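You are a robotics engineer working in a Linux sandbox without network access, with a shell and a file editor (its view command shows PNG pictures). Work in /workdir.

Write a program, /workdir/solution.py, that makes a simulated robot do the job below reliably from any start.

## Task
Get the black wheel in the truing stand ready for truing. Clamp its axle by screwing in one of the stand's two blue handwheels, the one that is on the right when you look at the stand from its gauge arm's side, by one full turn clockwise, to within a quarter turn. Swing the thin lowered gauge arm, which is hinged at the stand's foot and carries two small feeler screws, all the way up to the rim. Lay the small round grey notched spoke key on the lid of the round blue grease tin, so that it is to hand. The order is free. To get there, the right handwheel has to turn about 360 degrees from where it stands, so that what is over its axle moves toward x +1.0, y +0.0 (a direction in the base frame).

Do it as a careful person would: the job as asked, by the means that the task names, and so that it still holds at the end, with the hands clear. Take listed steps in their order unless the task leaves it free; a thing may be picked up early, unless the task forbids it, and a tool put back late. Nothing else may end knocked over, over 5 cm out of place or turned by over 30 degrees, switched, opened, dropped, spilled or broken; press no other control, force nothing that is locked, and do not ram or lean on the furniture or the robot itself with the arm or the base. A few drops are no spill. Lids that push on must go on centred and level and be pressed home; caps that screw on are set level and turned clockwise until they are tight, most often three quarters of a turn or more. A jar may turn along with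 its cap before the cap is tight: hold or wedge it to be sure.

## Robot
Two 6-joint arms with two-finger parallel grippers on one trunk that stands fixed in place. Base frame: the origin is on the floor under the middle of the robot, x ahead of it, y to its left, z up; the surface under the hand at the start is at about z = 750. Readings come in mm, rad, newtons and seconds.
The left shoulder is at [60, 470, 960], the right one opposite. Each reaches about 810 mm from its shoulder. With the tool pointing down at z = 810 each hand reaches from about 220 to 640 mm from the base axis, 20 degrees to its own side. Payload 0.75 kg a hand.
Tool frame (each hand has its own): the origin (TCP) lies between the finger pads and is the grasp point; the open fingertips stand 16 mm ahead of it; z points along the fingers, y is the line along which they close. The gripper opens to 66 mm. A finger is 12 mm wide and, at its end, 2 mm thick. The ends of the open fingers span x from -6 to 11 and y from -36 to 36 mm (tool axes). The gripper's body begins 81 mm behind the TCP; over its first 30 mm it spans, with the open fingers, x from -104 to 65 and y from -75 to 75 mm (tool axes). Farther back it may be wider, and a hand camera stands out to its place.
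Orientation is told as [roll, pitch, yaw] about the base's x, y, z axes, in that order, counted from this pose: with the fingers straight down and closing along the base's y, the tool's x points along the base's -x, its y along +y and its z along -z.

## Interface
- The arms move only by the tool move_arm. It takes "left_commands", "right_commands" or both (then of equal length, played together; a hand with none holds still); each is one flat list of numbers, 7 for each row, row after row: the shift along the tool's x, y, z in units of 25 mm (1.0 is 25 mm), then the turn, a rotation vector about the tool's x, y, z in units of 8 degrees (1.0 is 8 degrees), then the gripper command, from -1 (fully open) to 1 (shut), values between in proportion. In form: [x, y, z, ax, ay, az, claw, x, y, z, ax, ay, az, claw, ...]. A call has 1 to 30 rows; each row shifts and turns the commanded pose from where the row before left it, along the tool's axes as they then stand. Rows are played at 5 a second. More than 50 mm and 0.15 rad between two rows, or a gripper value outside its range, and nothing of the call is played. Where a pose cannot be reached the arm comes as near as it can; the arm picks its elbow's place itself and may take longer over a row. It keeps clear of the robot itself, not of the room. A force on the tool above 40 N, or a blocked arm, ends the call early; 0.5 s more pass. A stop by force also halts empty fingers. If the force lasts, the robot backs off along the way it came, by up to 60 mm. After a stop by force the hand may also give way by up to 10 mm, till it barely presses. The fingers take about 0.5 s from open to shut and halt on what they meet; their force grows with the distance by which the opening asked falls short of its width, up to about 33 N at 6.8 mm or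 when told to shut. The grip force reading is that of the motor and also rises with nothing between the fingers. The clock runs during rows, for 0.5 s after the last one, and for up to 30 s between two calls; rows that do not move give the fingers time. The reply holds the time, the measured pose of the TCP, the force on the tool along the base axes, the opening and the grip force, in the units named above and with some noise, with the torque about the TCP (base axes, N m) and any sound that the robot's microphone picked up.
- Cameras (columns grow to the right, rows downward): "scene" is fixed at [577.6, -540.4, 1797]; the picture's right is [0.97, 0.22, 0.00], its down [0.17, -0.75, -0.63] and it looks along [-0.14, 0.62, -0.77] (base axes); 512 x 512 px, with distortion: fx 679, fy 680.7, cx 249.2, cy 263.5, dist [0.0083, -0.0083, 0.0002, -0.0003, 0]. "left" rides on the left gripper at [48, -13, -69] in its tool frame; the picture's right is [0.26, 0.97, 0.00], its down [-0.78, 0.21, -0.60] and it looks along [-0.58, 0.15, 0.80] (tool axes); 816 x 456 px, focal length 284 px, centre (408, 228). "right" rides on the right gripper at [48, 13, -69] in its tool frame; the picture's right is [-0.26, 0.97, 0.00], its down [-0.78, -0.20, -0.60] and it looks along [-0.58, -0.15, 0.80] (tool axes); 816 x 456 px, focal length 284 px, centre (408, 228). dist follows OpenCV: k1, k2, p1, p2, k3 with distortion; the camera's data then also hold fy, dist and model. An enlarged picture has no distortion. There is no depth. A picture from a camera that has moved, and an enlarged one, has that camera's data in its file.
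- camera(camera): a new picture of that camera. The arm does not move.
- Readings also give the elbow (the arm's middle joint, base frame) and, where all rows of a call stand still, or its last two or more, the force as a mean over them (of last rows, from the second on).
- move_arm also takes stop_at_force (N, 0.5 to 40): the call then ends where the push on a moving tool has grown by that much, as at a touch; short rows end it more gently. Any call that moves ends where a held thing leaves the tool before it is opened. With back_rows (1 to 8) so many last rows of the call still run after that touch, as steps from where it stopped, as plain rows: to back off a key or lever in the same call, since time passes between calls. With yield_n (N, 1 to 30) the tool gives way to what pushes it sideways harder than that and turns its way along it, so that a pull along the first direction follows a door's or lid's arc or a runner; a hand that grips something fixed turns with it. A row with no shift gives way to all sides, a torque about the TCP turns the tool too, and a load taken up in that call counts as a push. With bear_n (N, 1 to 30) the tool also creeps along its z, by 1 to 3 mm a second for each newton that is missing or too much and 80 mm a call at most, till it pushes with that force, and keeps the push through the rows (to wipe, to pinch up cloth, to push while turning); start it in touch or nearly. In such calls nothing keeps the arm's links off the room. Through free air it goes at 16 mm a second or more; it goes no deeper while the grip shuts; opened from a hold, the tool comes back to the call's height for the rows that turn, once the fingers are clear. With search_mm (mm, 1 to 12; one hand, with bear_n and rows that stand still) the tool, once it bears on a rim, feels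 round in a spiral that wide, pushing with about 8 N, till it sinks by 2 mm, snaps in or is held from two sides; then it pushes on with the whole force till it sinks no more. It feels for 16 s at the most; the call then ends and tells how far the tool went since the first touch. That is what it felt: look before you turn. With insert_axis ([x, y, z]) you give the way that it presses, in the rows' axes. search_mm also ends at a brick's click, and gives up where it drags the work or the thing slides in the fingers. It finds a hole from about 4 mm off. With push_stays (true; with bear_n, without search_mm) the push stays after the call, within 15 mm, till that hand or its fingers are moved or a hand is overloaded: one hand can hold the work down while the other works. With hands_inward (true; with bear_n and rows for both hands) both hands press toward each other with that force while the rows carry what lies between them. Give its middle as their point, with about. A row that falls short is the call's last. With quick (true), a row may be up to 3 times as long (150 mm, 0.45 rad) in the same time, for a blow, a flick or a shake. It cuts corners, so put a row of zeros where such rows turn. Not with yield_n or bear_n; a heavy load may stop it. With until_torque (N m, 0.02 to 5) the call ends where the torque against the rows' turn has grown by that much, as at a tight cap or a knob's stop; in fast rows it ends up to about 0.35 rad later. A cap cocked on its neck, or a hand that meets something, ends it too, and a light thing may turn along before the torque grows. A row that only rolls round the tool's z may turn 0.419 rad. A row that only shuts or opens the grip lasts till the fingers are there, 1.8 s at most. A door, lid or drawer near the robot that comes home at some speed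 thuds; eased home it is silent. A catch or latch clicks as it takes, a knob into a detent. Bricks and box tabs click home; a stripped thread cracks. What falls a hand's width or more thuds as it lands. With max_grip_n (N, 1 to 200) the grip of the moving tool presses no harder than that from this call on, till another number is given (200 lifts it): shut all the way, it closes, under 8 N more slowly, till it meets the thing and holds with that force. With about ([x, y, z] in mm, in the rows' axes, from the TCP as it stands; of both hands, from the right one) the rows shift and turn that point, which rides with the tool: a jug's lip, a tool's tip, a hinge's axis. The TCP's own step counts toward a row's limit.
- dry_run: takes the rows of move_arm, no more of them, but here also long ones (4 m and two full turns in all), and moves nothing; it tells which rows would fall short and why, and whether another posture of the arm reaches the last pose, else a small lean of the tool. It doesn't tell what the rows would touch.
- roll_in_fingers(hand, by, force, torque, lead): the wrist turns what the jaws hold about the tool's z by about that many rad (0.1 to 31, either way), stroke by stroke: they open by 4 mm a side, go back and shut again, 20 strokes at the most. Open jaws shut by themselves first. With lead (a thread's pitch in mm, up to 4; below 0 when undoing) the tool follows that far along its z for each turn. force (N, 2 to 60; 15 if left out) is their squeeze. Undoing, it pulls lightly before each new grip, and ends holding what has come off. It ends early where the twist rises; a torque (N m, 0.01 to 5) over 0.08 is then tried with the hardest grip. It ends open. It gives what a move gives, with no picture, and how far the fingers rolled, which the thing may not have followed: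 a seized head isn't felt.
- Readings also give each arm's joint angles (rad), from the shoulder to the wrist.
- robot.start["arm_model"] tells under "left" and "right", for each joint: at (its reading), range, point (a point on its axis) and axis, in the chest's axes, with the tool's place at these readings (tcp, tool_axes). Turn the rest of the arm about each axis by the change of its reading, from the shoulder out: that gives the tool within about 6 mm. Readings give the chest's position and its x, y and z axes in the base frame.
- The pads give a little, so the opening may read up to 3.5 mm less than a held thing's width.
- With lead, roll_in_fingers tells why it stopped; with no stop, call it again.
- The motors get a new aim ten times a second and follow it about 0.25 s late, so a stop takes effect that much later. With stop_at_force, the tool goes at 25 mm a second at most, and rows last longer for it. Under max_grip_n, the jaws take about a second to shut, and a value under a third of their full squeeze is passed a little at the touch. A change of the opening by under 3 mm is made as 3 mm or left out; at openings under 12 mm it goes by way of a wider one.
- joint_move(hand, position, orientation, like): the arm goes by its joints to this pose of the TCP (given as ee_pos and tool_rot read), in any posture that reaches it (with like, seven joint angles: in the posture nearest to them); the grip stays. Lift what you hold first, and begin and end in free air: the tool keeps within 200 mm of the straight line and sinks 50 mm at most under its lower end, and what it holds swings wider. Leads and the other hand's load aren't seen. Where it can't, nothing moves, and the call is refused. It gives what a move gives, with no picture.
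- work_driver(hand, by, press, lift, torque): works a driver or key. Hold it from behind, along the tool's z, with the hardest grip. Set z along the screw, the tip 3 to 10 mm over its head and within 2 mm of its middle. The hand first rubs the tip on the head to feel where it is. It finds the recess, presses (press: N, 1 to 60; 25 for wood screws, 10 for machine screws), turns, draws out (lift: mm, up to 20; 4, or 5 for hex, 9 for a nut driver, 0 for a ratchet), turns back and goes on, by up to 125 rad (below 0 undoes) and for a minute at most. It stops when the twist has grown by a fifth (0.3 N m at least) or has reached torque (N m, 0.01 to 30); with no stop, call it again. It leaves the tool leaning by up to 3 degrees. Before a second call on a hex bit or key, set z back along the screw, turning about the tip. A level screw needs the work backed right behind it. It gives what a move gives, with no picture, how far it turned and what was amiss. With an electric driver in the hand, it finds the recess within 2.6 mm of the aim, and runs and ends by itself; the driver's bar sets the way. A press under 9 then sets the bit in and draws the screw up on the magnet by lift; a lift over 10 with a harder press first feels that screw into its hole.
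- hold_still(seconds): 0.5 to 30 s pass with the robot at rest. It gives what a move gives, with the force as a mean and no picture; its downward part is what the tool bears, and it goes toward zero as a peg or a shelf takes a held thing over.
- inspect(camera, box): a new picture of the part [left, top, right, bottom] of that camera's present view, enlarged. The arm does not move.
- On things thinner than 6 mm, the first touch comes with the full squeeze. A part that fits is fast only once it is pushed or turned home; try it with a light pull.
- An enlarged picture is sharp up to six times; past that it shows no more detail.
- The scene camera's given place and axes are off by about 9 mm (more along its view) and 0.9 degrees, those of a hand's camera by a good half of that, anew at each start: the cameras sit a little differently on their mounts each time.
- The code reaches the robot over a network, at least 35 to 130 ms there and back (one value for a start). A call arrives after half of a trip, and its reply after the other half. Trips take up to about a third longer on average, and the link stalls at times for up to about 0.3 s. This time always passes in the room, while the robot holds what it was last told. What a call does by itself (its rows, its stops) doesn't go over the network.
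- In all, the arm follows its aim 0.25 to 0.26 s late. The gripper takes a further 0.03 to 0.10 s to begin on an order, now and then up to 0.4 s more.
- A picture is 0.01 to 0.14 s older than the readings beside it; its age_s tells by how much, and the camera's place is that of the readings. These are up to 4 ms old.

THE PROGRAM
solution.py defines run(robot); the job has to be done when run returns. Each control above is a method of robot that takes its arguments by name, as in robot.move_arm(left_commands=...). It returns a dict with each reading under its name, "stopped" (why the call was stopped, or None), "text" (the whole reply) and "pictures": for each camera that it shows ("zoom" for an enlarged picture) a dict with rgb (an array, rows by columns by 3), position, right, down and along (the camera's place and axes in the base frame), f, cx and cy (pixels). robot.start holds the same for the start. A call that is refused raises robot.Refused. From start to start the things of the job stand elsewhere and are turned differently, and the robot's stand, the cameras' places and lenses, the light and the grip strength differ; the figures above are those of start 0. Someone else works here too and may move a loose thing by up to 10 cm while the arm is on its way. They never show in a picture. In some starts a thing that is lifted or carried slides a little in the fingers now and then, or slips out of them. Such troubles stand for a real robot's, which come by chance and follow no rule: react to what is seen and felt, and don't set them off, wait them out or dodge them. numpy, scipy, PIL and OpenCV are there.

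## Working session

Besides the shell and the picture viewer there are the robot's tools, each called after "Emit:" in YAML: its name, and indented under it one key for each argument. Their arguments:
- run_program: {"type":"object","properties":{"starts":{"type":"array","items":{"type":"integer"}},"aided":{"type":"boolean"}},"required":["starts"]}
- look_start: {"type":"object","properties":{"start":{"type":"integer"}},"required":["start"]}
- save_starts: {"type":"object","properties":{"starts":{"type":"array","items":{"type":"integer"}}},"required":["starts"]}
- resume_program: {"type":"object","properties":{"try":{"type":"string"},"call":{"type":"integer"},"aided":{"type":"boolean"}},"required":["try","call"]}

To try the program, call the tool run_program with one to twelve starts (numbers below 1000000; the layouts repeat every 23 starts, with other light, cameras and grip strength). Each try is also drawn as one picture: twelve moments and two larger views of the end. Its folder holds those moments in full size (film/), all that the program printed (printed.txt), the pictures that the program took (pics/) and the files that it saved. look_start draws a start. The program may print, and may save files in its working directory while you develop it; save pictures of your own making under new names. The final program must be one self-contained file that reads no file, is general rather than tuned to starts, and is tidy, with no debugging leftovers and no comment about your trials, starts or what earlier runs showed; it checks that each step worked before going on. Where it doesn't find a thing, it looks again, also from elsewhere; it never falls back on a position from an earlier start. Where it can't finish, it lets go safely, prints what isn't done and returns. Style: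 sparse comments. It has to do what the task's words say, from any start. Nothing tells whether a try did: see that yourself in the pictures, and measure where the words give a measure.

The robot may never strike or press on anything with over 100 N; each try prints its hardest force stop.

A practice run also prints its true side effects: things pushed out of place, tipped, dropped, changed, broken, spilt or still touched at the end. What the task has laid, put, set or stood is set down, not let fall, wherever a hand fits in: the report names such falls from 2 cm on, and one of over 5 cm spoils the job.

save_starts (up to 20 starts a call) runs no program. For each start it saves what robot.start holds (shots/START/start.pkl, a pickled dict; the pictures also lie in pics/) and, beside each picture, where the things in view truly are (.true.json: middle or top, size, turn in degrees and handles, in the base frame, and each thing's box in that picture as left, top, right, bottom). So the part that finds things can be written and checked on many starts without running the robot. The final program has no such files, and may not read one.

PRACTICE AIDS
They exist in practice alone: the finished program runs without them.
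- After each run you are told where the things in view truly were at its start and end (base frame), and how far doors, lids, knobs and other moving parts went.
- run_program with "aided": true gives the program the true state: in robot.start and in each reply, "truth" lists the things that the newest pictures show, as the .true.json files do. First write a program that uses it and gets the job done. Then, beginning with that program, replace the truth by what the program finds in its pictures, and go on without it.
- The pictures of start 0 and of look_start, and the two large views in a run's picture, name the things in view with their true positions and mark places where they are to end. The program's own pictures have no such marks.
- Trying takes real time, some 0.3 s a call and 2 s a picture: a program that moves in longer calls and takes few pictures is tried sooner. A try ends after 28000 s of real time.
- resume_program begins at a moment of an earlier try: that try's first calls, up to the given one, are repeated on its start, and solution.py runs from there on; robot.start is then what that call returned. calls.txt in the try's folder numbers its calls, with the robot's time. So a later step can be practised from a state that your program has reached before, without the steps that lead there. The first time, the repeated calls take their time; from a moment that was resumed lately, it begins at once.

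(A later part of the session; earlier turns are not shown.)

```bash
cd /workdir && for s in 0 5; do echo == $s; grep -v "^view\|arrived\|^route\|middle" runs/019_start$s/dev.txt | cut -c1-190 | sed -n '10,200p' | sed 's/  */ /g'; done
```

```text
== 0
 l 5.7 [ 319.8 477. 1151.2] lag [-3. 1. -4. 7. 8. -8.] F [ 2. -0. 8.] w 65.9 
 l 9.9 [ 597.3 479.6 1099.5] lag [ 2. 2. -4. 0. 19. 1.] F [0. 0. 5.] w 65.9 
 l 10.8 [ 605. 467.4 1095.6] lag [-1. 3. -3. 11. 13. -9.] F [ 2. -3. 4.] w 65.9 
 l 12.0 [ 618.3 392.2 1066.8] lag [ -3. 5. -2. 14. 5. -15.] F [ 2. -2. 4.] w 65.9 
 l 15.2 [447.3 236.8 973.2] lag [-7. 7. -9. -2. 5. -1.] F [ 4. -0. 5.] w 65.9 
stand fit [ -5.5 -12.6 2.7] [-1.2 -1.4 -2.6] 0.75 0.7 1 gauge 30.06 0.75 0.71
 l 19.9 [421.5 120.9 871.9] lag [-6. 5. 13. -6. -7. 2.] F [-13. 6. 5.] w 65.9 
stand fit [-1.6 -2.1 1. ] [-0.8 -0.7 -2.4] 0.73 0.46 1 gauge 30.29 0.69 0.97
 l 22.3 [422. 120. 871.1] lag [-3. 6. 10. -9. -1. 1.] F [-11. 6. 4.] w 0.0 
 l 23.5 [414.7 84.1 857.5] lag [-5. 8. 11. -9. -4. -9.] F [-12. 8. 5.] w 0.0 
 off [ 0.3 0.9 -1.3] [ 0. -0.3 -0.3]
 l 24.6 [408.1 47.3 841.3] lag [ -4. 7. 9. -11. -5. -0.] F [-12. 9. 5.] w 0.0 
 off [ 0. 0.1 -1.3] [0.2 0.4 0. ]
 l 27.9 [446.7 47.1 945.1] lag [ -4. 53. 21. -14. 5. -2.] F [ -4. 3. -11.] w 0.0 
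TRUE gauge arm 1.5
 off [ 1.2 5.1 -7.3] [1.1 0.1 0.2]
 l 28.6 [450.7 46.7 951.7] lag [ -5. 54. 14. -18. 3. 3.] F [ -6. 5. -11.] w 0.0 
TRUE gauge arm -0.6
 l 30.0 [434.3 42.1 945. ] lag [ -4. 48. -11. -19. -6. 12.] F [ 18. -10. -5.] w 0.0 
TRUE gauge arm -0.7
 off [ 0.6 -0.4 3.5] [ 0.1 -0.2 -0.2]
 l 31.4 [442.8 106.3 968.5] lag [ 3. 46. -9. -7. -0. 8.] F [15. -9. -5.] w 0.0 
 off [-0.5 0.7 -0.2] [ 0.2 -0.4 -0.4]
 l 33.2 [ 416.1 206.9 1015. ] lag [ 3. 35. -7. -11. -5. -4.] F [13. -4. -0.] w 65.9 
stand fit [ 1.1 -0.1 -2.6] [ 0.3 -0.4 -0.1] 0.71 0.84 1 gauge -0.81 0.71 1.0
 l 36.5 [ 546.4 310.9 1099.2] lag [ -0. 33. 13. -25. -10. 20.] F [ 1. 0. -5.] w 65.9 
 l 37.4 [ 555.9 331.6 1109.3] lag [ 1. 33. 12. -27. -7. 22.] F [ 3. 1. -4.] w 65.9 
 l 38.7 [ 562.6 433.9 1140.3] lag [ 1. 33. 18. -16. -11. 15.] F [ 0. 1. -7.] w 65.9 
 l 42.9 [ 301.6 471.5 1159. ] lag [ 1. 24. 14. -5. -11. 2.] F [ 1. -1. -9.] w 65.9 
scene key [(array([393.5, 38.5, 750. ]), np.float32(0.322372)), (array([548. , 284.5, 750. ]), np.float32(0.12292665)), (array([545., 421., 750.]), np.float32(0.09055437)), (array([ 182., -
 l 48.0 [389. 111.5 879.9] lag [ -4. 0. -6. -15. 10. 5.] F [ 4. -2. 6.] w 65.9 
 fit 128 [382. 244. 750.] [-7. 10.8 -7.6] [-0.4 1. ] 0.16 0.46
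 key [393.5 38.5 750. ] -> [406.7 30.4 754. ] 0.67 [ 7. 67. 5. 7. 4. 4.]
carry plan left [180. 114.] [ 1.1 0.7 1.4 -0.5 0.9 -1.8]
 l 56.5 [330.9 122.9 844.7] lag [-3. 3. 13. 1. 6. 8.] F [-9. 13. 2.] w 65.9 
 l 59.2 [372.2 30.1 831. ] lag [-5. 10. 8. 9. 6. 2.] F [-9. 16. 2.] w 65.9 
 key [406.7 30.4 754. ] -> [397.6 22. 755.5] 0.63 [63. 63. 5. 4.]
 l 60.7 [382.2 23.4 792.4] lag [-1. 5. 15. 11. 1. -8.] F [-9. 16. 5.] w 57.9 
 off [ 1. 1.4 -1.4] [ 0. 0.2 -0.1]
 key [397.6 22. 755.5] -> [397.2 23.1 754.4] 0.58 [58.]
 l 61.6 [390.9 23.8 777.8] lag [ 5. 6. 13. 4. 8. -3.] F [-10. 16. 5.] w 57.9 
 off [-0.1 0.7 -0.1] [ 0.4 -0.2 0.1]
 l 62.8 [392. 22.9 768.2] lag [ 4. 4. 9. 1. 10. -0.] F [-10. 13. 9.] w 57.4 
 off [ 1. -0.2 1.3] [-0.1 -0.1 0.2]
 l 64.0 [392.8 21.7 768.1] lag [ 3. 7. 4. 3. 9. -2.] F [-6. 10. 6.] w 33.8 
TRUE round spoke key [402.0, 33.0, 754.0]
 l 65.4 [382.5 21.8 793.6] lag [-4. 52. -9. -3. -3. 2.] F [ 11. -18. -8.] w 33.8 
TRUE round spoke key [391.0, 33.0, 780.0]
 off [ 1.7 -1.3 0.9] [-0.3 -0.2 -0. ]
 l 67.0 [343.7 22.9 875.1] lag [-4. 48. -7. 0. -3. 4.] F [ 10. -18. -5.] w 33.8 
TRUE round spoke key [352.0, 34.0, 861.0]
 off [-0.5 -0.2 0.2] [-0.2 0.2 0.2]
 l 71.1 [369.9 280. 900. ] lag [ 5. 35. -5. 4. 4. -9.] F [ 9. -9. -3.] w 33.8 
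TRUE round spoke key [371.0, 290.0, 889.0]
 fit 128 [386. 308. 750.] [-2.2 -6.9 1.7] [0.2 0.5] 0.75 0.8
 l 73.4 [384.3 296. 848. ] lag [ 1. 8. -8. 4. 10. -5.] F [ 2. -3. 5.] w 33.8 
TRUE round spoke key [385.0, 306.0, 838.0]
 off [-0.1 1.4 -1.1] [0.3 0.3 0.5]
 l 74.8 [385.5 294.8 835.9] lag [ -2. -4. -11. -2. 18. 3.] F [ 3. -2. 13.] w 33.8 
TRUE round spoke key [386.0, 306.0, 826.0]
 off [1.1 0.2 4.8] [ 0.3 -0.5 0.3]
 l 76.0 [384.2 293.9 835.6] lag [ 1. -5. -8. -0. 16. 5.] F [ 3. -5. 18.] w 57.1 
TRUE round spoke key [396.0, 305.0, 825.0]
TRUE blue grease tin [390.0, 309.0, 786.0]
 l 77.0 [386.2 293. 851.6] lag [ 2. 40. 11. -1. -7. 5.] F [ -3. 2. -10.] w 57.8 
 off [ 1.8 -1.6 1.5] [-0.4 -0.5 -0.1]
 l 78.4 [385.5 259.8 909.9] lag [-0. 43. 6. -2. -1. 9.] F [-1. 2. -8.] w 65.8 
 off [ 1.1 -2.2 1.7] [-0.2 -0.4 0.1]
 fit 128 [392.4 296.8 750. ] [1.7 2.6 1.2] [-0.2 -1. ] 0.76 1.0
 key [384.4 300.8 819.7] -> [398.7 295.8 820.5] 0.91 [ 9. 91.]
laid [392.9 299.6 751.2] [398.7 295.8 820.5]
 l 82.9 [ 300.3 470.8 1159.9] lag [ 2. 26. 10. -4. -1. -11.] F [ 0. -1. -9.] w 65.8 
== 5
 r 5.5 [ 140.5 -732.6 1235. ] lag [-3. 28. -6. 4. 8. -9.] F [ 2. -12. 16.] w 65.9 
 r 10.3 [ 185.2 -802.1 1459. ] lag [-8. 18. 4. -4. 4. 8.] F [ 5. -7. 10.] w 65.9 
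 r 11.6 [ 267. -710.6 1469. ] lag [ 0. 17. -2. 27. 11. -30.] F [ 6. -7. 7.] w 65.9 
 r 16.6 [ 224.9 -460.1 1090.2] lag [ -7. 7. -1. -2. 3. -12.] F [ 3. -6. 5.] w 65.9 
stand fit [22.6 -0.8 -0.1] [-1.2 -1.6 -1.2] 0.65 0.73 2 gauge 29.57 0.69 1.0
 r 24.1 [ 290.1 -382.5 867.7] lag [ -6. 3. -12. -10. -2. 0.] F [ 4. -4. 5.] w 65.9 
stand fit [ 0.3 4.7 -5.8] [-1.7 0.8 -0.5] 0.71 0.36 1 gauge 31.28 0.71 0.7
 r 26.4 [ 289.1 -381.7 866.1] lag [-4. 8. -8. -5. 2. -4.] F [ 4. -1. 5.] w 0.0 
 r 27.6 [ 300.4 -344.5 847. ] lag [-10. 5. 7. -9. -5. -5.] F [-8. 0. 7.] w 0.0 
 off [ 2.6 -2.2 0.4] [-0.2 -0.8 0.1]
 r 28.8 [ 306.9 -310.7 829.7] lag [-18. -0. 14. -17. 3. 1.] F [-14. -9. 7.] w 0.0 
TRUE gauge arm 30.4
 off [-0.4 -3.7 -0.7] [-0.5 -0.1 -0. ]
 r 32.0 [ 322.9 -332.6 928. ] lag [ 1. 25. 15. -14. 11. 1.] F [ -4. 1. -14.] w 0.0 
TRUE gauge arm 6.3
 off [-1.5 -1.5 -2.4] [-0.9 0.1 0.3]
 r 32.8 [ 323.1 -332.6 929.1] lag [ 4. 30. 15. -12. 11. -3.] F [ -5. 1. -15.] w 0.0 
TRUE gauge arm 6.1
 r 33.5 [ 324. -333.2 930.8] lag [ 4. 29. 12. -14. 10. -1.] F [ -4. 2. -14.] w 0.0 
TRUE gauge arm 5.7
 r 34.7 [ 317.7 -323. 920.4] lag [ -2. -3. -7. -12. 2. 10.] F [ 3. -3. 6.] w 0.0 
TRUE gauge arm 6.3
 off [ 1.2 -0.6 0.8] [-0.3 -0.1 -0.1]
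 r 36.1 [ 299.9 -384.1 947.8] lag [ 5. 17. 9. -4. 8. 4.] F [ -1. 3. -10.] w 0.0 
 off [ 1.1 -1.1 1.1] [-0.7 -0.4 -0. ]
 r 43.3 [ 278.4 -586.1 1096. ] lag [ -2. -14. 11. -11. 4. 7.] F [-6. 6. -9.] w 65.9 
 r 45.5 [ 224.9 -442.4 1071.3] lag [ -7. -10. 17. 1. 4. -9.] F [-4. 8. -9.] w 65.9 
stand fit [-2.5 4.3 7.7] [-0.8 -1.4 -2.8] 0.64 0.74 2 gauge 6.01 0.69 1.0
 r 52.5 [ 296.4 -392.8 950.5] lag [-2. -4. -5. -7. -3. 5.] F [ 2. -4. 7.] w 65.9 
 r 53.9 [ 296.5 -392.4 949. ] lag [-0. 2. -3. -5. 1. 0.] F [ 1. -1. 6.] w 0.0 
 r 55.0 [ 306.8 -360.3 935.1] lag [-4. -5. 12. -7. 1. 8.] F [-10. 1. 3.] w 0.0 
 off [ 0.8 -1.2 0.8] [-0.4 -0.1 -0.2]
 r 56.2 [ 314.8 -324.2 918.2] lag [ -5. -3. -4. -10. -5. 3.] F [ 2. -2. 6.] w 0.0 
 off [-0.7 -0.4 0.2] [-0.2 -0.2 0.4]
 r 58.0 [ 330.6 -343. 951. ] lag [ 4. 27. 13. -12. 8. -2.] F [ -4. 2. -14.] w 0.0 
TRUE gauge arm 1.0
 off [-1.1 -0.6 -1.9] [-0.7 -0.1 0.5]
 r 58.8 [ 331.3 -343.7 953. ] lag [ 5. 26. 11. -15. 8. -1.] F [ -4. 2. -14.] w 0.0 
TRUE gauge arm 0.6
 r 59.9 [ 324.6 -333. 943.4] lag [-1. 6. -7. -5. -2. -2.] F [ 3. -2. 6.] w 0.0 
TRUE gauge arm 1.0
 off [1.5 0.1 0.3] [ 0.1 -0.2 -0. ]
 r 61.3 [ 305.9 -393.6 970.2] lag [ 6. 26. 14. 2. 7. -13.] F [ 0. 3. -9.] w 0.0 
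 off [ 0.5 0.1 -0.1] [-0.3 -0.7 0.3]
 r 65.1 [ 246.3 -452.2 1091.6] lag [ 9. 16. 15. -9. 0. -4.] F [ 1. 0. -8.] w 65.9 
stand fit [3.8 2.9 0.8] [-0.7 -1.9 -3.2] 0.53 0.73 2 gauge 0.63 0.53 1.0
 r 72.9 [ 304.5 -403.2 974.7] lag [-1. -2. 6. -8. -3. 11.] F [-10. 4. 0.] w 65.9 
 r 74.3 [ 305.5 -402.9 974.8] lag [ 2. -0. 5. -5. -0. 4.] F [-9. 2. 0.] w 0.0 
 r 75.4 [ 313.3 -369.6 958.3] lag [-2. -2. -6. -9. 1. 4.] F [ 1. -2. 6.] w 0.0 
 off [ 0.9 -0.8 0.6] [-0.4 -0.3 0.2]
 r 76.6 [ 322. -333.3 940.9] lag [ -0. 1. -9. -10. -1. 7.] F [ 3. -3. 6.] w 0.0 
 off [ 0.1 0.2 -0.6] [-0.3 0.1 0.3]
 r 78.0 [ 332.4 -345.5 957.3] lag [ 9. 28. 13. -8. 8. -6.] F [ -5. 3. -11.] w 0.0 
TRUE gauge arm -0.3
 off [-1.1 0.8 -1.4] [-0.7 -0.2 0.7]
 r 78.8 [ 333.2 -346.9 959.3] lag [ 8. 25. 13. -8. 9. 0.] F [ -2. 3. -13.] w 0.0 
TRUE gauge arm -0.7
 r 79.9 [ 325.9 -337.8 950.1] lag [-4. -4. -6. -7. 0. 5.] F [ 3. -2. 6.] w 0.0 
TRUE gauge arm -0.4
 off [ 0.9 -0.7 1.2] [-0.3 -0.3 -0.2]
 r 81.3 [ 307.7 -397.9 976.8] lag [ 5. 22. 13. 1. 7. -7.] F [ -0. 2. -10.] w 0.0 
 off [ 0.5 -0.3 0.7] [-0.5 -0.6 0.1]
 r 86.2 [ 226.4 -435.7 1079. ] lag [ 6. 10. 17. -7. 8. -5.] F [ 4. 0. -8.] w 65.5 
stand fit [-2.3 -1.9 -0.9] [-1. -1.7 -3.4] 0.63 0.72 2 gauge -0.65 0.67 0.97
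 r 93.4 [ 262.2 -727.3 1396.1] lag [ -4. -1. 14. -19. -7. 15.] F [-7. 6. -8.] w 65.5 
 r 94.2 [ 249.9 -740.6 1407.7] lag [ -4. -2. 17. 30. -12. -30.] F [-7. 6. -6.] w 65.5 
 r 95.5 [ 184.4 -804. 1420. ] lag [ 1. -2. 14. 1. -3. -5.] F [ -5. 6. -11.] w 65.5 
 r 101.1 [ 144. -721.2 1234.5] lag [ 3. -0. 13. -2. -7. 6.] F [ -1. 11. -17.] w 65.5 
scene key [(array([ 359., -251., 750.]), np.float32(0.25367224)), (array([684.5, 242.5, 750. ]), np.float32(0.07825801)), (array([ 570.5, -483.5, 750. ]), np.float32(0.058481306)), (array(
 r 109.0 [ 475.9 -242.8 1381.7] lag [-4. -1. 3. 4. -6. 1.] F [2. 0. 8.] w 65.5 
 r 114.2 [ 365.8 -182.9 884.6] lag [-5. 6. -8. 6. -2. 4.] F [3. 3. 4.] w 65.5 
 key [ 359. -251. 750.] -> [ 369.9 -251.6 753.7] 0.59 [59. 59. 5. 16. 5. 3.]
carry plan right [105. 114.] [ 0.9 0.5 1.7 -0.4 1.2 -0.8]
 r 116.0 [ 361.8 -217.5 835.1] lag [ 3. 44. -11. 4. 13. 2.] F [10. 13. -5.] w 65.5 
 key [ 369.9 -251.6 753.7] -> [ 373.5 -251.1 751.3] 0.58 [58. 58. 19. 6. 2. 3.]
 r 117.6 [ 367.7 -236.8 787.5] lag [ 3. 2. 2. 1. -3. -4.] F [1. 4. 6.] w 57.7 
 off [-1.6 -1.5 -2.1] [-0. 0.1 0.4]
 r 118.3 [ 369.8 -234.7 788.1] lag [ 2. 7. 12. 0. -7. -4.] F [-11. -10. 2.] w 57.7 
 off [ 0.5 0.6 -1.5] [ 0.2 0.1 -0.1]
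 key [ 373.5 -251.1 751.3] -> [ 377. -248.2 753.1] 0.57 [57.]
 r 119.4 [ 374.8 -241.7 776.6] lag [ 3. 3. -2. 3. 1. -1.] F [2. 4. 5.] w 57.7 
 off [-0.5 0.4 0. ] [ 0.2 -0. -0.2]
 r 120.6 [ 374.6 -242.5 769.1] lag [ 2. -6. 0. 7. 9. -10.] F [-2. 1. 15.] w 58.1 
 off [-0.7 -0.4 3.5] [0. 0.2 0.1]
 r 121.5 [ 366.7 -244. 768.7] lag [0. 0. 0. 0. 0. 0.] F [-5. -6. 1.] w 33.9 stopped in row 1 (right hand): the force on the tool passed its limit at 47 N (the readings are from after t
TRUE round spoke key [365.0, -244.0, 754.0]
 r 122.9 [ 377.2 -229.1 800.6] lag [-4. 23. 8. 2. -0. -9.] F [-2. -4. -9.] w 33.9 
TRUE round spoke key [377.0, -229.0, 786.0]
 off [4.5 3.2 9.2] [ 1.1 -0.7 0.2]
 r 124.5 [ 363.6 -194. 881.4] lag [ 0. 24. 15. -2. -8. 5.] F [ -2. -3. -10.] w 33.9 
TRUE round spoke key [364.0, -193.0, 866.0]
 off [0.4 2.9 7.8] [ 1.2 -0.9 0.1]
 r 125.4 [ 368.3 -182.7 879.6] lag [-3. 5. 13. 1. 3. 3.] F [ -9. -12. 1.] w 33.9 
TRUE round spoke key [369.0, -182.0, 864.0]
 r 128.5 [419.5 -42.1 894.5] lag [-4. 7. 14. 3. 9. 5.] F [-10. -16. 0.] w 33.5 
TRUE round spoke key [421.0, -32.0, 883.0]
 fit 128 [510. -20. 750.] [ 2.3 -2.9 -13.5] [ 0.7 -2.7] 0.37 0.55
```

```bash
cd /workdir && ls && wc -l src/* && cat build.py && cat src/head.txt && cat src/kin.py && cat src/arm.py
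```

```text
ba.py
ba_cams.pkl
build.py
dev.py
mont.py
o.png
o1.txt
o2.txt
pics
runs
sh.sh
shots
solution.py
src
start0
t1.py
t10.py
t11.py
t12.py
t13.py
t2.py
t3.py
t4.py
t5.py
t6.py
t6b.py
t7.py
t8.py
t9.py
  254 src/arm.py
  114 src/detect.py
   39 src/devlog.py
   47 src/exp1.py
   24 src/exp2.py
    7 src/head.txt
  192 src/key.py
   98 src/kin.py
   12 src/main.py
   78 src/model.py
  124 src/room.py
  243 src/stand.py
  253 src/vision.py
 1485 total
import sys,re
final='final' in sys.argv
mods=['kin','vision','model','detect','room']+([] if final else ['devlog'])+['arm']+[a for a in sys.argv[1:] if a!='final']
out=[]
for m in mods:
    s=open(f'/workdir/src/{m}.py').read()
    s=re.sub(r'^(from \w+ import \*|import cv2|import numpy as np|from scipy.spatial.transform import Rotation)\n','',s,flags=re.M)
    if final: s=re.sub(r'^.*# DEV\n','',s,flags=re.M)
    out.append(s.strip('\n'))
head=open('/workdir/src/head.txt').read()
open('/workdir/solution.py','w').write(head+'\n\n\n'.join(out)+'\n')
"""Readies the wheel in the truing stand: gauge arm up, axle clamped, spoke key on the grease tin."""
from itertools import groupby, product

import cv2
import numpy as np
from scipy.spatial.transform import Rotation

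import numpy as np
from scipy.spatial.transform import Rotation

EX, EY, EZ = np.eye(3)
DOWN = np.diag([-1.0, 1.0, -1.0])
SIDE = {"left": -1.0, "right": 1.0}
LIMITS = np.array([[-2.95, 2.95], [-1.75, 1.2], [0.1, 3.0], [-2.95, 2.95], [-1.8, 2.15], [-2.95, 2.95]])
UPPER_ARM, FOREARM, HAND = np.array([60.0, 0, 300]), 300.0, 200.0


def norm(v):
    return np.linalg.norm(v, axis=-1)


def unit(v):
    v = np.asarray(v, float)
    return v / norm(v)[..., None]


def rot(v):
    return Rotation.from_rotvec(v).as_matrix()


def rotvec(R):
    return Rotation.from_matrix(R).as_rotvec()


def turn(axis, angle):
    return rot(np.multiply.outer(angle, axis))


def axes(z, y):
    z = unit(z)
    y = unit(y - z * np.dot(y, z))
    return np.column_stack([np.cross(y, z), y, z])


def heading(azimuth, dip):
    """Tool axes with the fingers dipping so far below level, and closing along a level line."""
    return turn(EZ, azimuth) @ turn(EY, np.pi / 2 + dip)


def shoulder(hand):
    return np.array([60.0, -470.0 * SIDE[hand], 960.0])


def links(hand, q):
    """Axes of the upper arm, elbow, wrist, TCP and tool axes, for one or many postures."""
    q, s = np.asarray(q).T, SIDE[hand]
    upper = turn(EZ, s * q[0]) @ turn(EY, q[1])
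    fore = upper @ turn(EY, q[2])
    R = fore @ turn(EZ, s * q[3]) @ turn(EY, q[4]) @ turn(EZ, s * q[5])
    elbow = shoulder(hand) + upper @ UPPER_ARM
    wrist = elbow + FOREARM * fore[..., 2]
    return upper, elbow, wrist, wrist + HAND * R[..., 2], R


def tool_pose(hand, q):
    return links(hand, q)[3:]


def jacobian(hand, q):
    """The TCP's shift (mm) and turn for each radian of each joint."""
    p, R = tool_pose(hand, q + 1e-4 * np.eye(7, 6, -1))
    return np.hstack([p[1:] - p[0], rotvec(R[1:] @ R[0].T)]).T / 1e-4


def postures(hand, p, R, spare=0.0):
    """Elbow-up postures for a pose; spare (0 to 1) keeps them off the limits of joints and reach."""
    s, length, offset = SIDE[hand], norm(UPPER_ARM), np.arctan2(UPPER_ARM[0], UPPER_ARM[2])
    d = p - HAND * R[:, 2] - shoulder(hand)
    reach = norm(d)
    if not 80 < reach < length + FOREARM - 3 - 22 * spare or norm(d[:2]) < 110 * spare:
        return []
    azimuth = np.arctan2(d[1], d[0])
    lift = np.arccos((length ** 2 + reach ** 2 - FOREARM ** 2) / (2 * length * reach))
    lean = np.arctan2(norm(d[:2]), d[2]) - lift - offset
    bend = np.pi + offset - np.arccos((length ** 2 + FOREARM ** 2 - reach ** 2) / (2 * length * FOREARM))
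    M = (turn(EZ, azimuth) @ turn(EY, lean + bend)).T @ R
    out = []
    for f in (1, -1):
        q = np.array([s * azimuth, lean, bend, s * np.arctan2(f * M[1, 2], f * M[0, 2]),
                      f * np.arccos(np.clip(M[2, 2], -1, 1)), s * np.arctan2(f * M[2, 1], -f * M[2, 0])])
        room = spare * np.array([0.1, 0.1, 0.1, 0.35, 0.15, 0.35])
        if (q > LIMITS[:, 0] + room).all() and (q < LIMITS[:, 1] - room).all():
            out.append(q)
    return out


def posture_runs(hand, poses, spare=1.0):
    """The ways to follow these poses smoothly, away from the wrist's singular posture."""
    runs = [[q] for q in postures(hand, *poses[0], spare)]
    for pose in poses[1:]:
        if not runs:
            break
        options = postures(hand, *pose, spare)
        runs = [run + [q] for run in runs for q in options if q[4] * run[-1][4] > 0 and np.abs(q - run[-1]).max() < 0.9]
    return [np.array(run) for run in runs if min(abs(q[4]) for q in run) > 0.35 * spare]
from room import *
from detect import *

OPEN = 66.0
STIFFNESS = 1000 * np.array([200, 250, 220, 80, 80, 40])


class Trouble(Exception):
    pass


def trail(hand, q, side):
    """How far each joint is off its command, by sag and friction, while it moves to this side."""
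    band = np.array([0.003, 0.0035 + 4e-5 * norm((links(hand, q)[2] - shoulder(hand))[:2]), 0.009, 0.002, 0.003, 0.002])
    return np.array([0, band[1] + 0.002, 0.006, 0, 0, 0]) - side * band


def best_agreement(hand, q, p, R):
    """The posture that agrees best with the noisy readings of both joints and tool."""
    p0, R0 = tool_pose(hand, q)
    weight = np.repeat([0.008, 1.0], 3)
    J = weight[:, None] * jacobian(hand, q)
    return q + np.linalg.solve(J.T @ J + np.eye(6), J.T @ (weight * np.r_[p - p0, rotvec(R @ R0.T)]))


def in_steps(hand, a, b, length, angle):
    """Postures after a, up to b, between which the tool moves and turns by no more than given."""
    p, R = tool_pose(hand, np.linspace(a, b, 9))
    turns = norm(rotvec(R[1:] @ R[:-1].transpose(0, 2, 1)))
    steps = max(8 * norm(np.diff(p, axis=0)).max() / length, 8 * turns.max() / angle, np.abs(b - a).max() / 0.2)
    return list(np.linspace(a, b, int(steps) + 2)[1:])


class Arm:
    """One arm. Poses are given with their true axes; tilt holds how these differ from the read ones."""

    def __init__(self, robot, hand, room):
        self.robot, self.hand, self.room = robot, hand, room
        self.take(robot.start)
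        self.home = self.aim = self.q
        self.aim_known = False
        self.opening = OPEN
        self.tilt = np.eye(3)
        self.mount, self.calibrated = np.zeros(6), False
        self.lens = self.tool_view(robot.start["pictures"][hand])

    def take(self, reply):
        def value(name):
            return np.array(reply[f"{self.hand}_{name}"], float)

        self.p, self.width, self.force = value("ee_pos"), float(value("width")), value("wrist_force")
        self.read_axes = Rotation.from_euler("xyz", value("tool_rot")).as_matrix() @ DOWN
        self.q = best_agreement(self.hand, np.delete(value("joint angles"), 2), self.p, self.read_axes)
        self.room.arms[self.hand] = self.q
        self.stopped = reply["stopped"] or ("out of reach" if "out of reach" in reply["text"] else None)
        if self.stopped:
            self.aim, self.aim_known = self.q, False
        dev_reply(self, reply)  # DEV

    @property
    def R(self):
        return self.tilt @ self.read_axes

    def commands(self, path):
        """The commands under which the soft joints follow a path."""
        lag, anchor = self.q - self.aim, self.q
        side = np.where(lag > trail(self.hand, self.q, 0), -1, 1)
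        extra = lag - trail(self.hand, self.q, side)
        out = []
        for q in path:
            moving = np.abs(q - anchor) > 0.002
            now = np.where(moving, np.sign(q - anchor), side)
            kept = (now == side) * side * np.minimum(side * extra, 0.003) * np.exp(-np.abs(q - anchor) / 0.1)
            side, extra, anchor = now, np.where(moving, kept, extra), np.where(moving, q, anchor)
            out.append(q - trail(self.hand, q, side) - extra)
        self.dev_side = side  # DEV
        return out

    def rows(self, commands, **options):
        steps = [q for a, b in zip([self.aim] + commands, commands) for q in in_steps(self.hand, a, b, 46, 0.14)]
        for first in range(0, len(steps), 30):
            p, R = tool_pose(self.hand, [self.aim] + steps[first:first + 30])
            shifts = np.einsum("nji,nj->ni", R[:-1], np.diff(p, axis=0)) / 25
            turns = rotvec(R[:-1].transpose(0, 2, 1) @ R[1:]) / np.radians(8)
            rows = np.column_stack([shifts, turns, np.full(len(shifts), 1 - 2 * self.opening / OPEN)])
            self.aim = steps[first:first + 30][-1]
            self.take(self.robot.move_arm(**{f"{self.hand}_commands": rows.ravel().round(6).tolist()}, **options))
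            if self.stopped:
                return

    def joint_move(self, q, halvings=3):
        p, R = tool_pose(self.hand, q)
        try:
            reply = self.robot.joint_move(hand=self.hand, position=p.tolist(), like=np.insert(q, 2, 0).tolist(),
                                          orientation=Rotation.from_matrix(R @ DOWN).as_euler("xyz").tolist())
        except self.robot.Refused:
            dev_note("refused", self.q, q)  # DEV
            if not halvings:
                raise
            self.joint_move((self.aim + q) / 2, halvings - 1)
            return self.joint_move(q, halvings - 1)
        self.aim, self.aim_known = q, True
        self.take(reply)

    def check(self):
        if self.stopped:
            raise Trouble(f"the {self.hand} arm was stopped: {self.stopped}")

    def travel(self, goal, step=30.0):
        """Goes a clear way to a posture: by rows, but by its joints where the wrist is nearly straight."""
        route = self.room.route(self.hand, self.q, goal, self.width)
        if route is None:
            raise Trouble(f"no clear way for the {self.hand} arm")
        if np.abs(goal - self.q).max() > 1.2:
            self.tilt = np.eye(3)
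        dev_note("route", len(route), self.room.clearance(self.hand, [self.q] + route, self.width))  # DEV
        path = self.commands([q for a, b in zip([self.q] + route, route) for q in in_steps(self.hand, a, b, step, 0.12)])
        bend = np.abs([q[4] for q in [self.q] + path])
        by_joints = np.minimum(bend[1:], bend[:-1]) < 0.22
        by_joints[0] |= not self.aim_known
        for straight, part in groupby(zip(by_joints, path), key=lambda item: item[0]):
            part = [q for _, q in part]
            if straight:
                for q in part[::-5][::-1]:
                    self.joint_move(q)
                    self.check()
            else:
                self.rows(part)
                self.check()
        dev_note("  arrived", (self.q - goal) * 1000, self.p - tool_pose(self.hand, goal)[0])  # DEV

    def posture(self, p, R, like):
        options = postures(self.hand, p, self.tilt.T @ R)
        if not options:
            raise Trouble(f"a pose is out of the {self.hand} arm's reach")
        return min(options, key=lambda q: norm(q - like))

    def trace(self, poses, pushes=None, **options):
        """Goes through poses that lie close together, a row each, pushing with the given forces."""
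        path = [self.q]
        for pose in poses:
            path.append(self.posture(*pose, path[-1]))
            if np.abs(path[-1] - path[-2]).max() > 1.0:
                raise Trouble(f"the {self.hand} wrist cannot follow")
        commands = self.commands(path[1:])
        if pushes is not None:
            commands = [q + push @ jacobian(self.hand, q)[:3] / STIFFNESS for q, push in zip(commands, pushes)]
        self.rows(commands, **options)
        dev_note("      off", self.p - poses[-1][0], np.degrees(rotvec(self.R @ poses[-1][1].T)))  # DEV

    def relax(self):
        self.rows([self.q - trail(self.hand, self.q, 0)])

    def line(self, p, R=None, step=18.0, **options):
        twist = np.zeros(3) if R is None else rotvec(R @ self.R.T)
        n = int(max(norm(p - self.p) / step, norm(twist) / 0.09)) + 1
        self.trace([(self.p + (p - self.p) * s, rot(twist * s) @ self.R) for s in np.arange(1, n + 1) / n], **options)

    def line_to(self, p, R=None, within=3.0, step=18.0, tries=3):
        """A straight move, repeated till the readings agree with it."""
        R = self.R if R is None else R
        for _ in range(tries):
            if norm(p - self.p) < within and norm(rotvec(R @ self.R.T)) < 0.03:
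                break
            self.line(p, R, step)
            self.check()

    def make_up(self, p, way, most=16.0):
        """Adds to the command what the tool still lacks of p along a way, as under a light load."""
        for _ in range(4):
            lack = min((p - self.p) @ way, most)
            if lack < 1.0 or self.stopped:
                return
            most -= lack
            self.rows([self.aim + self.posture(self.p + lack * way, self.R, self.q) - self.q])

    def grip(self, opening, **options):
        self.opening = opening
        self.rows([self.aim] * 2, **options)
        return self.width

    def tool_view(self, picture):
        """The hand's picture with its camera in tool axes, corrected for its mount."""
        view = View(picture)
        view.p, view.R = self.read_axes.T @ (view.p - self.p), self.read_axes.T @ view.R
        if not self.calibrated and self.width > 60:
            fingers = Rigid(finger_shape(self.width), view.p)
            x, support = search_rigid(view, fingers, [6, 6, 8, 0.005, 0.005, 0.005], count=8000, keep=3, spread=5)
            dev_note("mount", x[:3], support)  # DEV
            self.mount, self.calibrated = x, support > 0.8
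        view.p, view.R = view.p - self.mount[:3], rot(self.mount[3:]).T @ view.R
        covered = np.zeros((view.h, view.w), np.uint8)
        for side in (1, -1):
            a, t1, t2, b = view.project(finger_corners(self.width, side))
            a, b = t1 + 3000 * unit(a - t1), t2 + 3000 * unit(b - t2)
            cv2.fillPoly(covered, [np.array([a, t1, t2, b, a + b - t1]).astype(np.int32)], 1)
        size = 2 * int(view.f[0] / 70) + 1
        view.free = cv2.dilate(covered, np.ones((size, size))) == 0
        return view

    def look(self, box=None):
        if box is None:
            picture = self.robot.camera(camera=self.hand)["pictures"][self.hand]
        else:
            picture = self.robot.inspect(camera=self.hand, box=box)["pictures"]["zoom"]
        view = self.tool_view(picture)
        view.p, view.R = self.p + self.R @ view.p, self.R @ view.R
        return view

    def accept(self, view, x):
        """Takes a fit about the TCP as a correction of the hand's axes; gives the thing's shift."""
        back = rot(x[3:6]).T
        self.tilt = back @ self.tilt
        view.p, view.R = self.p + back @ (view.p - self.p), back @ view.R
        return x[:3]

    def viewpoints(self, target, eyes, like=None, show=None):
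        """Clear postures that aim the camera at a target from one of the (cost, place) eyes, the best first.

        The points to show are kept in sight, and from behind the fingers, as far as can be."""
        like, lens = self.q if like is None else like, self.lens
        options = []
        for (cost, eye), nod in product(eyes, [0.0] if show is None else [0.0, -0.35]):
            for R in axes(target - eye, np.cross(target - eye, [0.1, 1, 0.2])) @ turn(EZ, np.arange(24) * np.pi / 12):
                R = R @ turn(EX, nod) @ lens.R.T
                p = eye - R @ lens.p
                shown = 0 if show is None else lens.sees(lens.project((show - p) @ R)).mean()
                options += [(cost - 120 * shown, q) for q in postures(self.hand, p, R, 0.5) if abs(q[4]) > 0.35]
        if not options:
            return []
        cost, q = (np.array(a) for a in zip(*options))
        gap = self.room.clearance(self.hand, q)
        score = np.minimum(gap, 70) - cost - 30 * norm((q - like) * JOINT_WEIGHTS)
        chosen = []
        for i in np.argsort(-score):
            if len(chosen) < 3 and gap[i] > 42 and all(norm((q[i] - c) * JOINT_WEIGHTS) > 0.25 for c in chosen):
                chosen.append(q[i])
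        return chosen

    def observe(self, viewpoints, measure):
        """What measure first makes out from one of the viewpoints, or None."""
        for q in viewpoints:
            self.travel(q)
            found = measure(self)
            if found is not None:
                return found
        return None


def make_way(arms, working=None):
    """Takes every arm but the working one back to its place of rest."""
    for arm in arms.values():
        if arm is not working and np.abs(arm.q - arm.home).max() > 0.1:
            arm.travel(arm.home)
```

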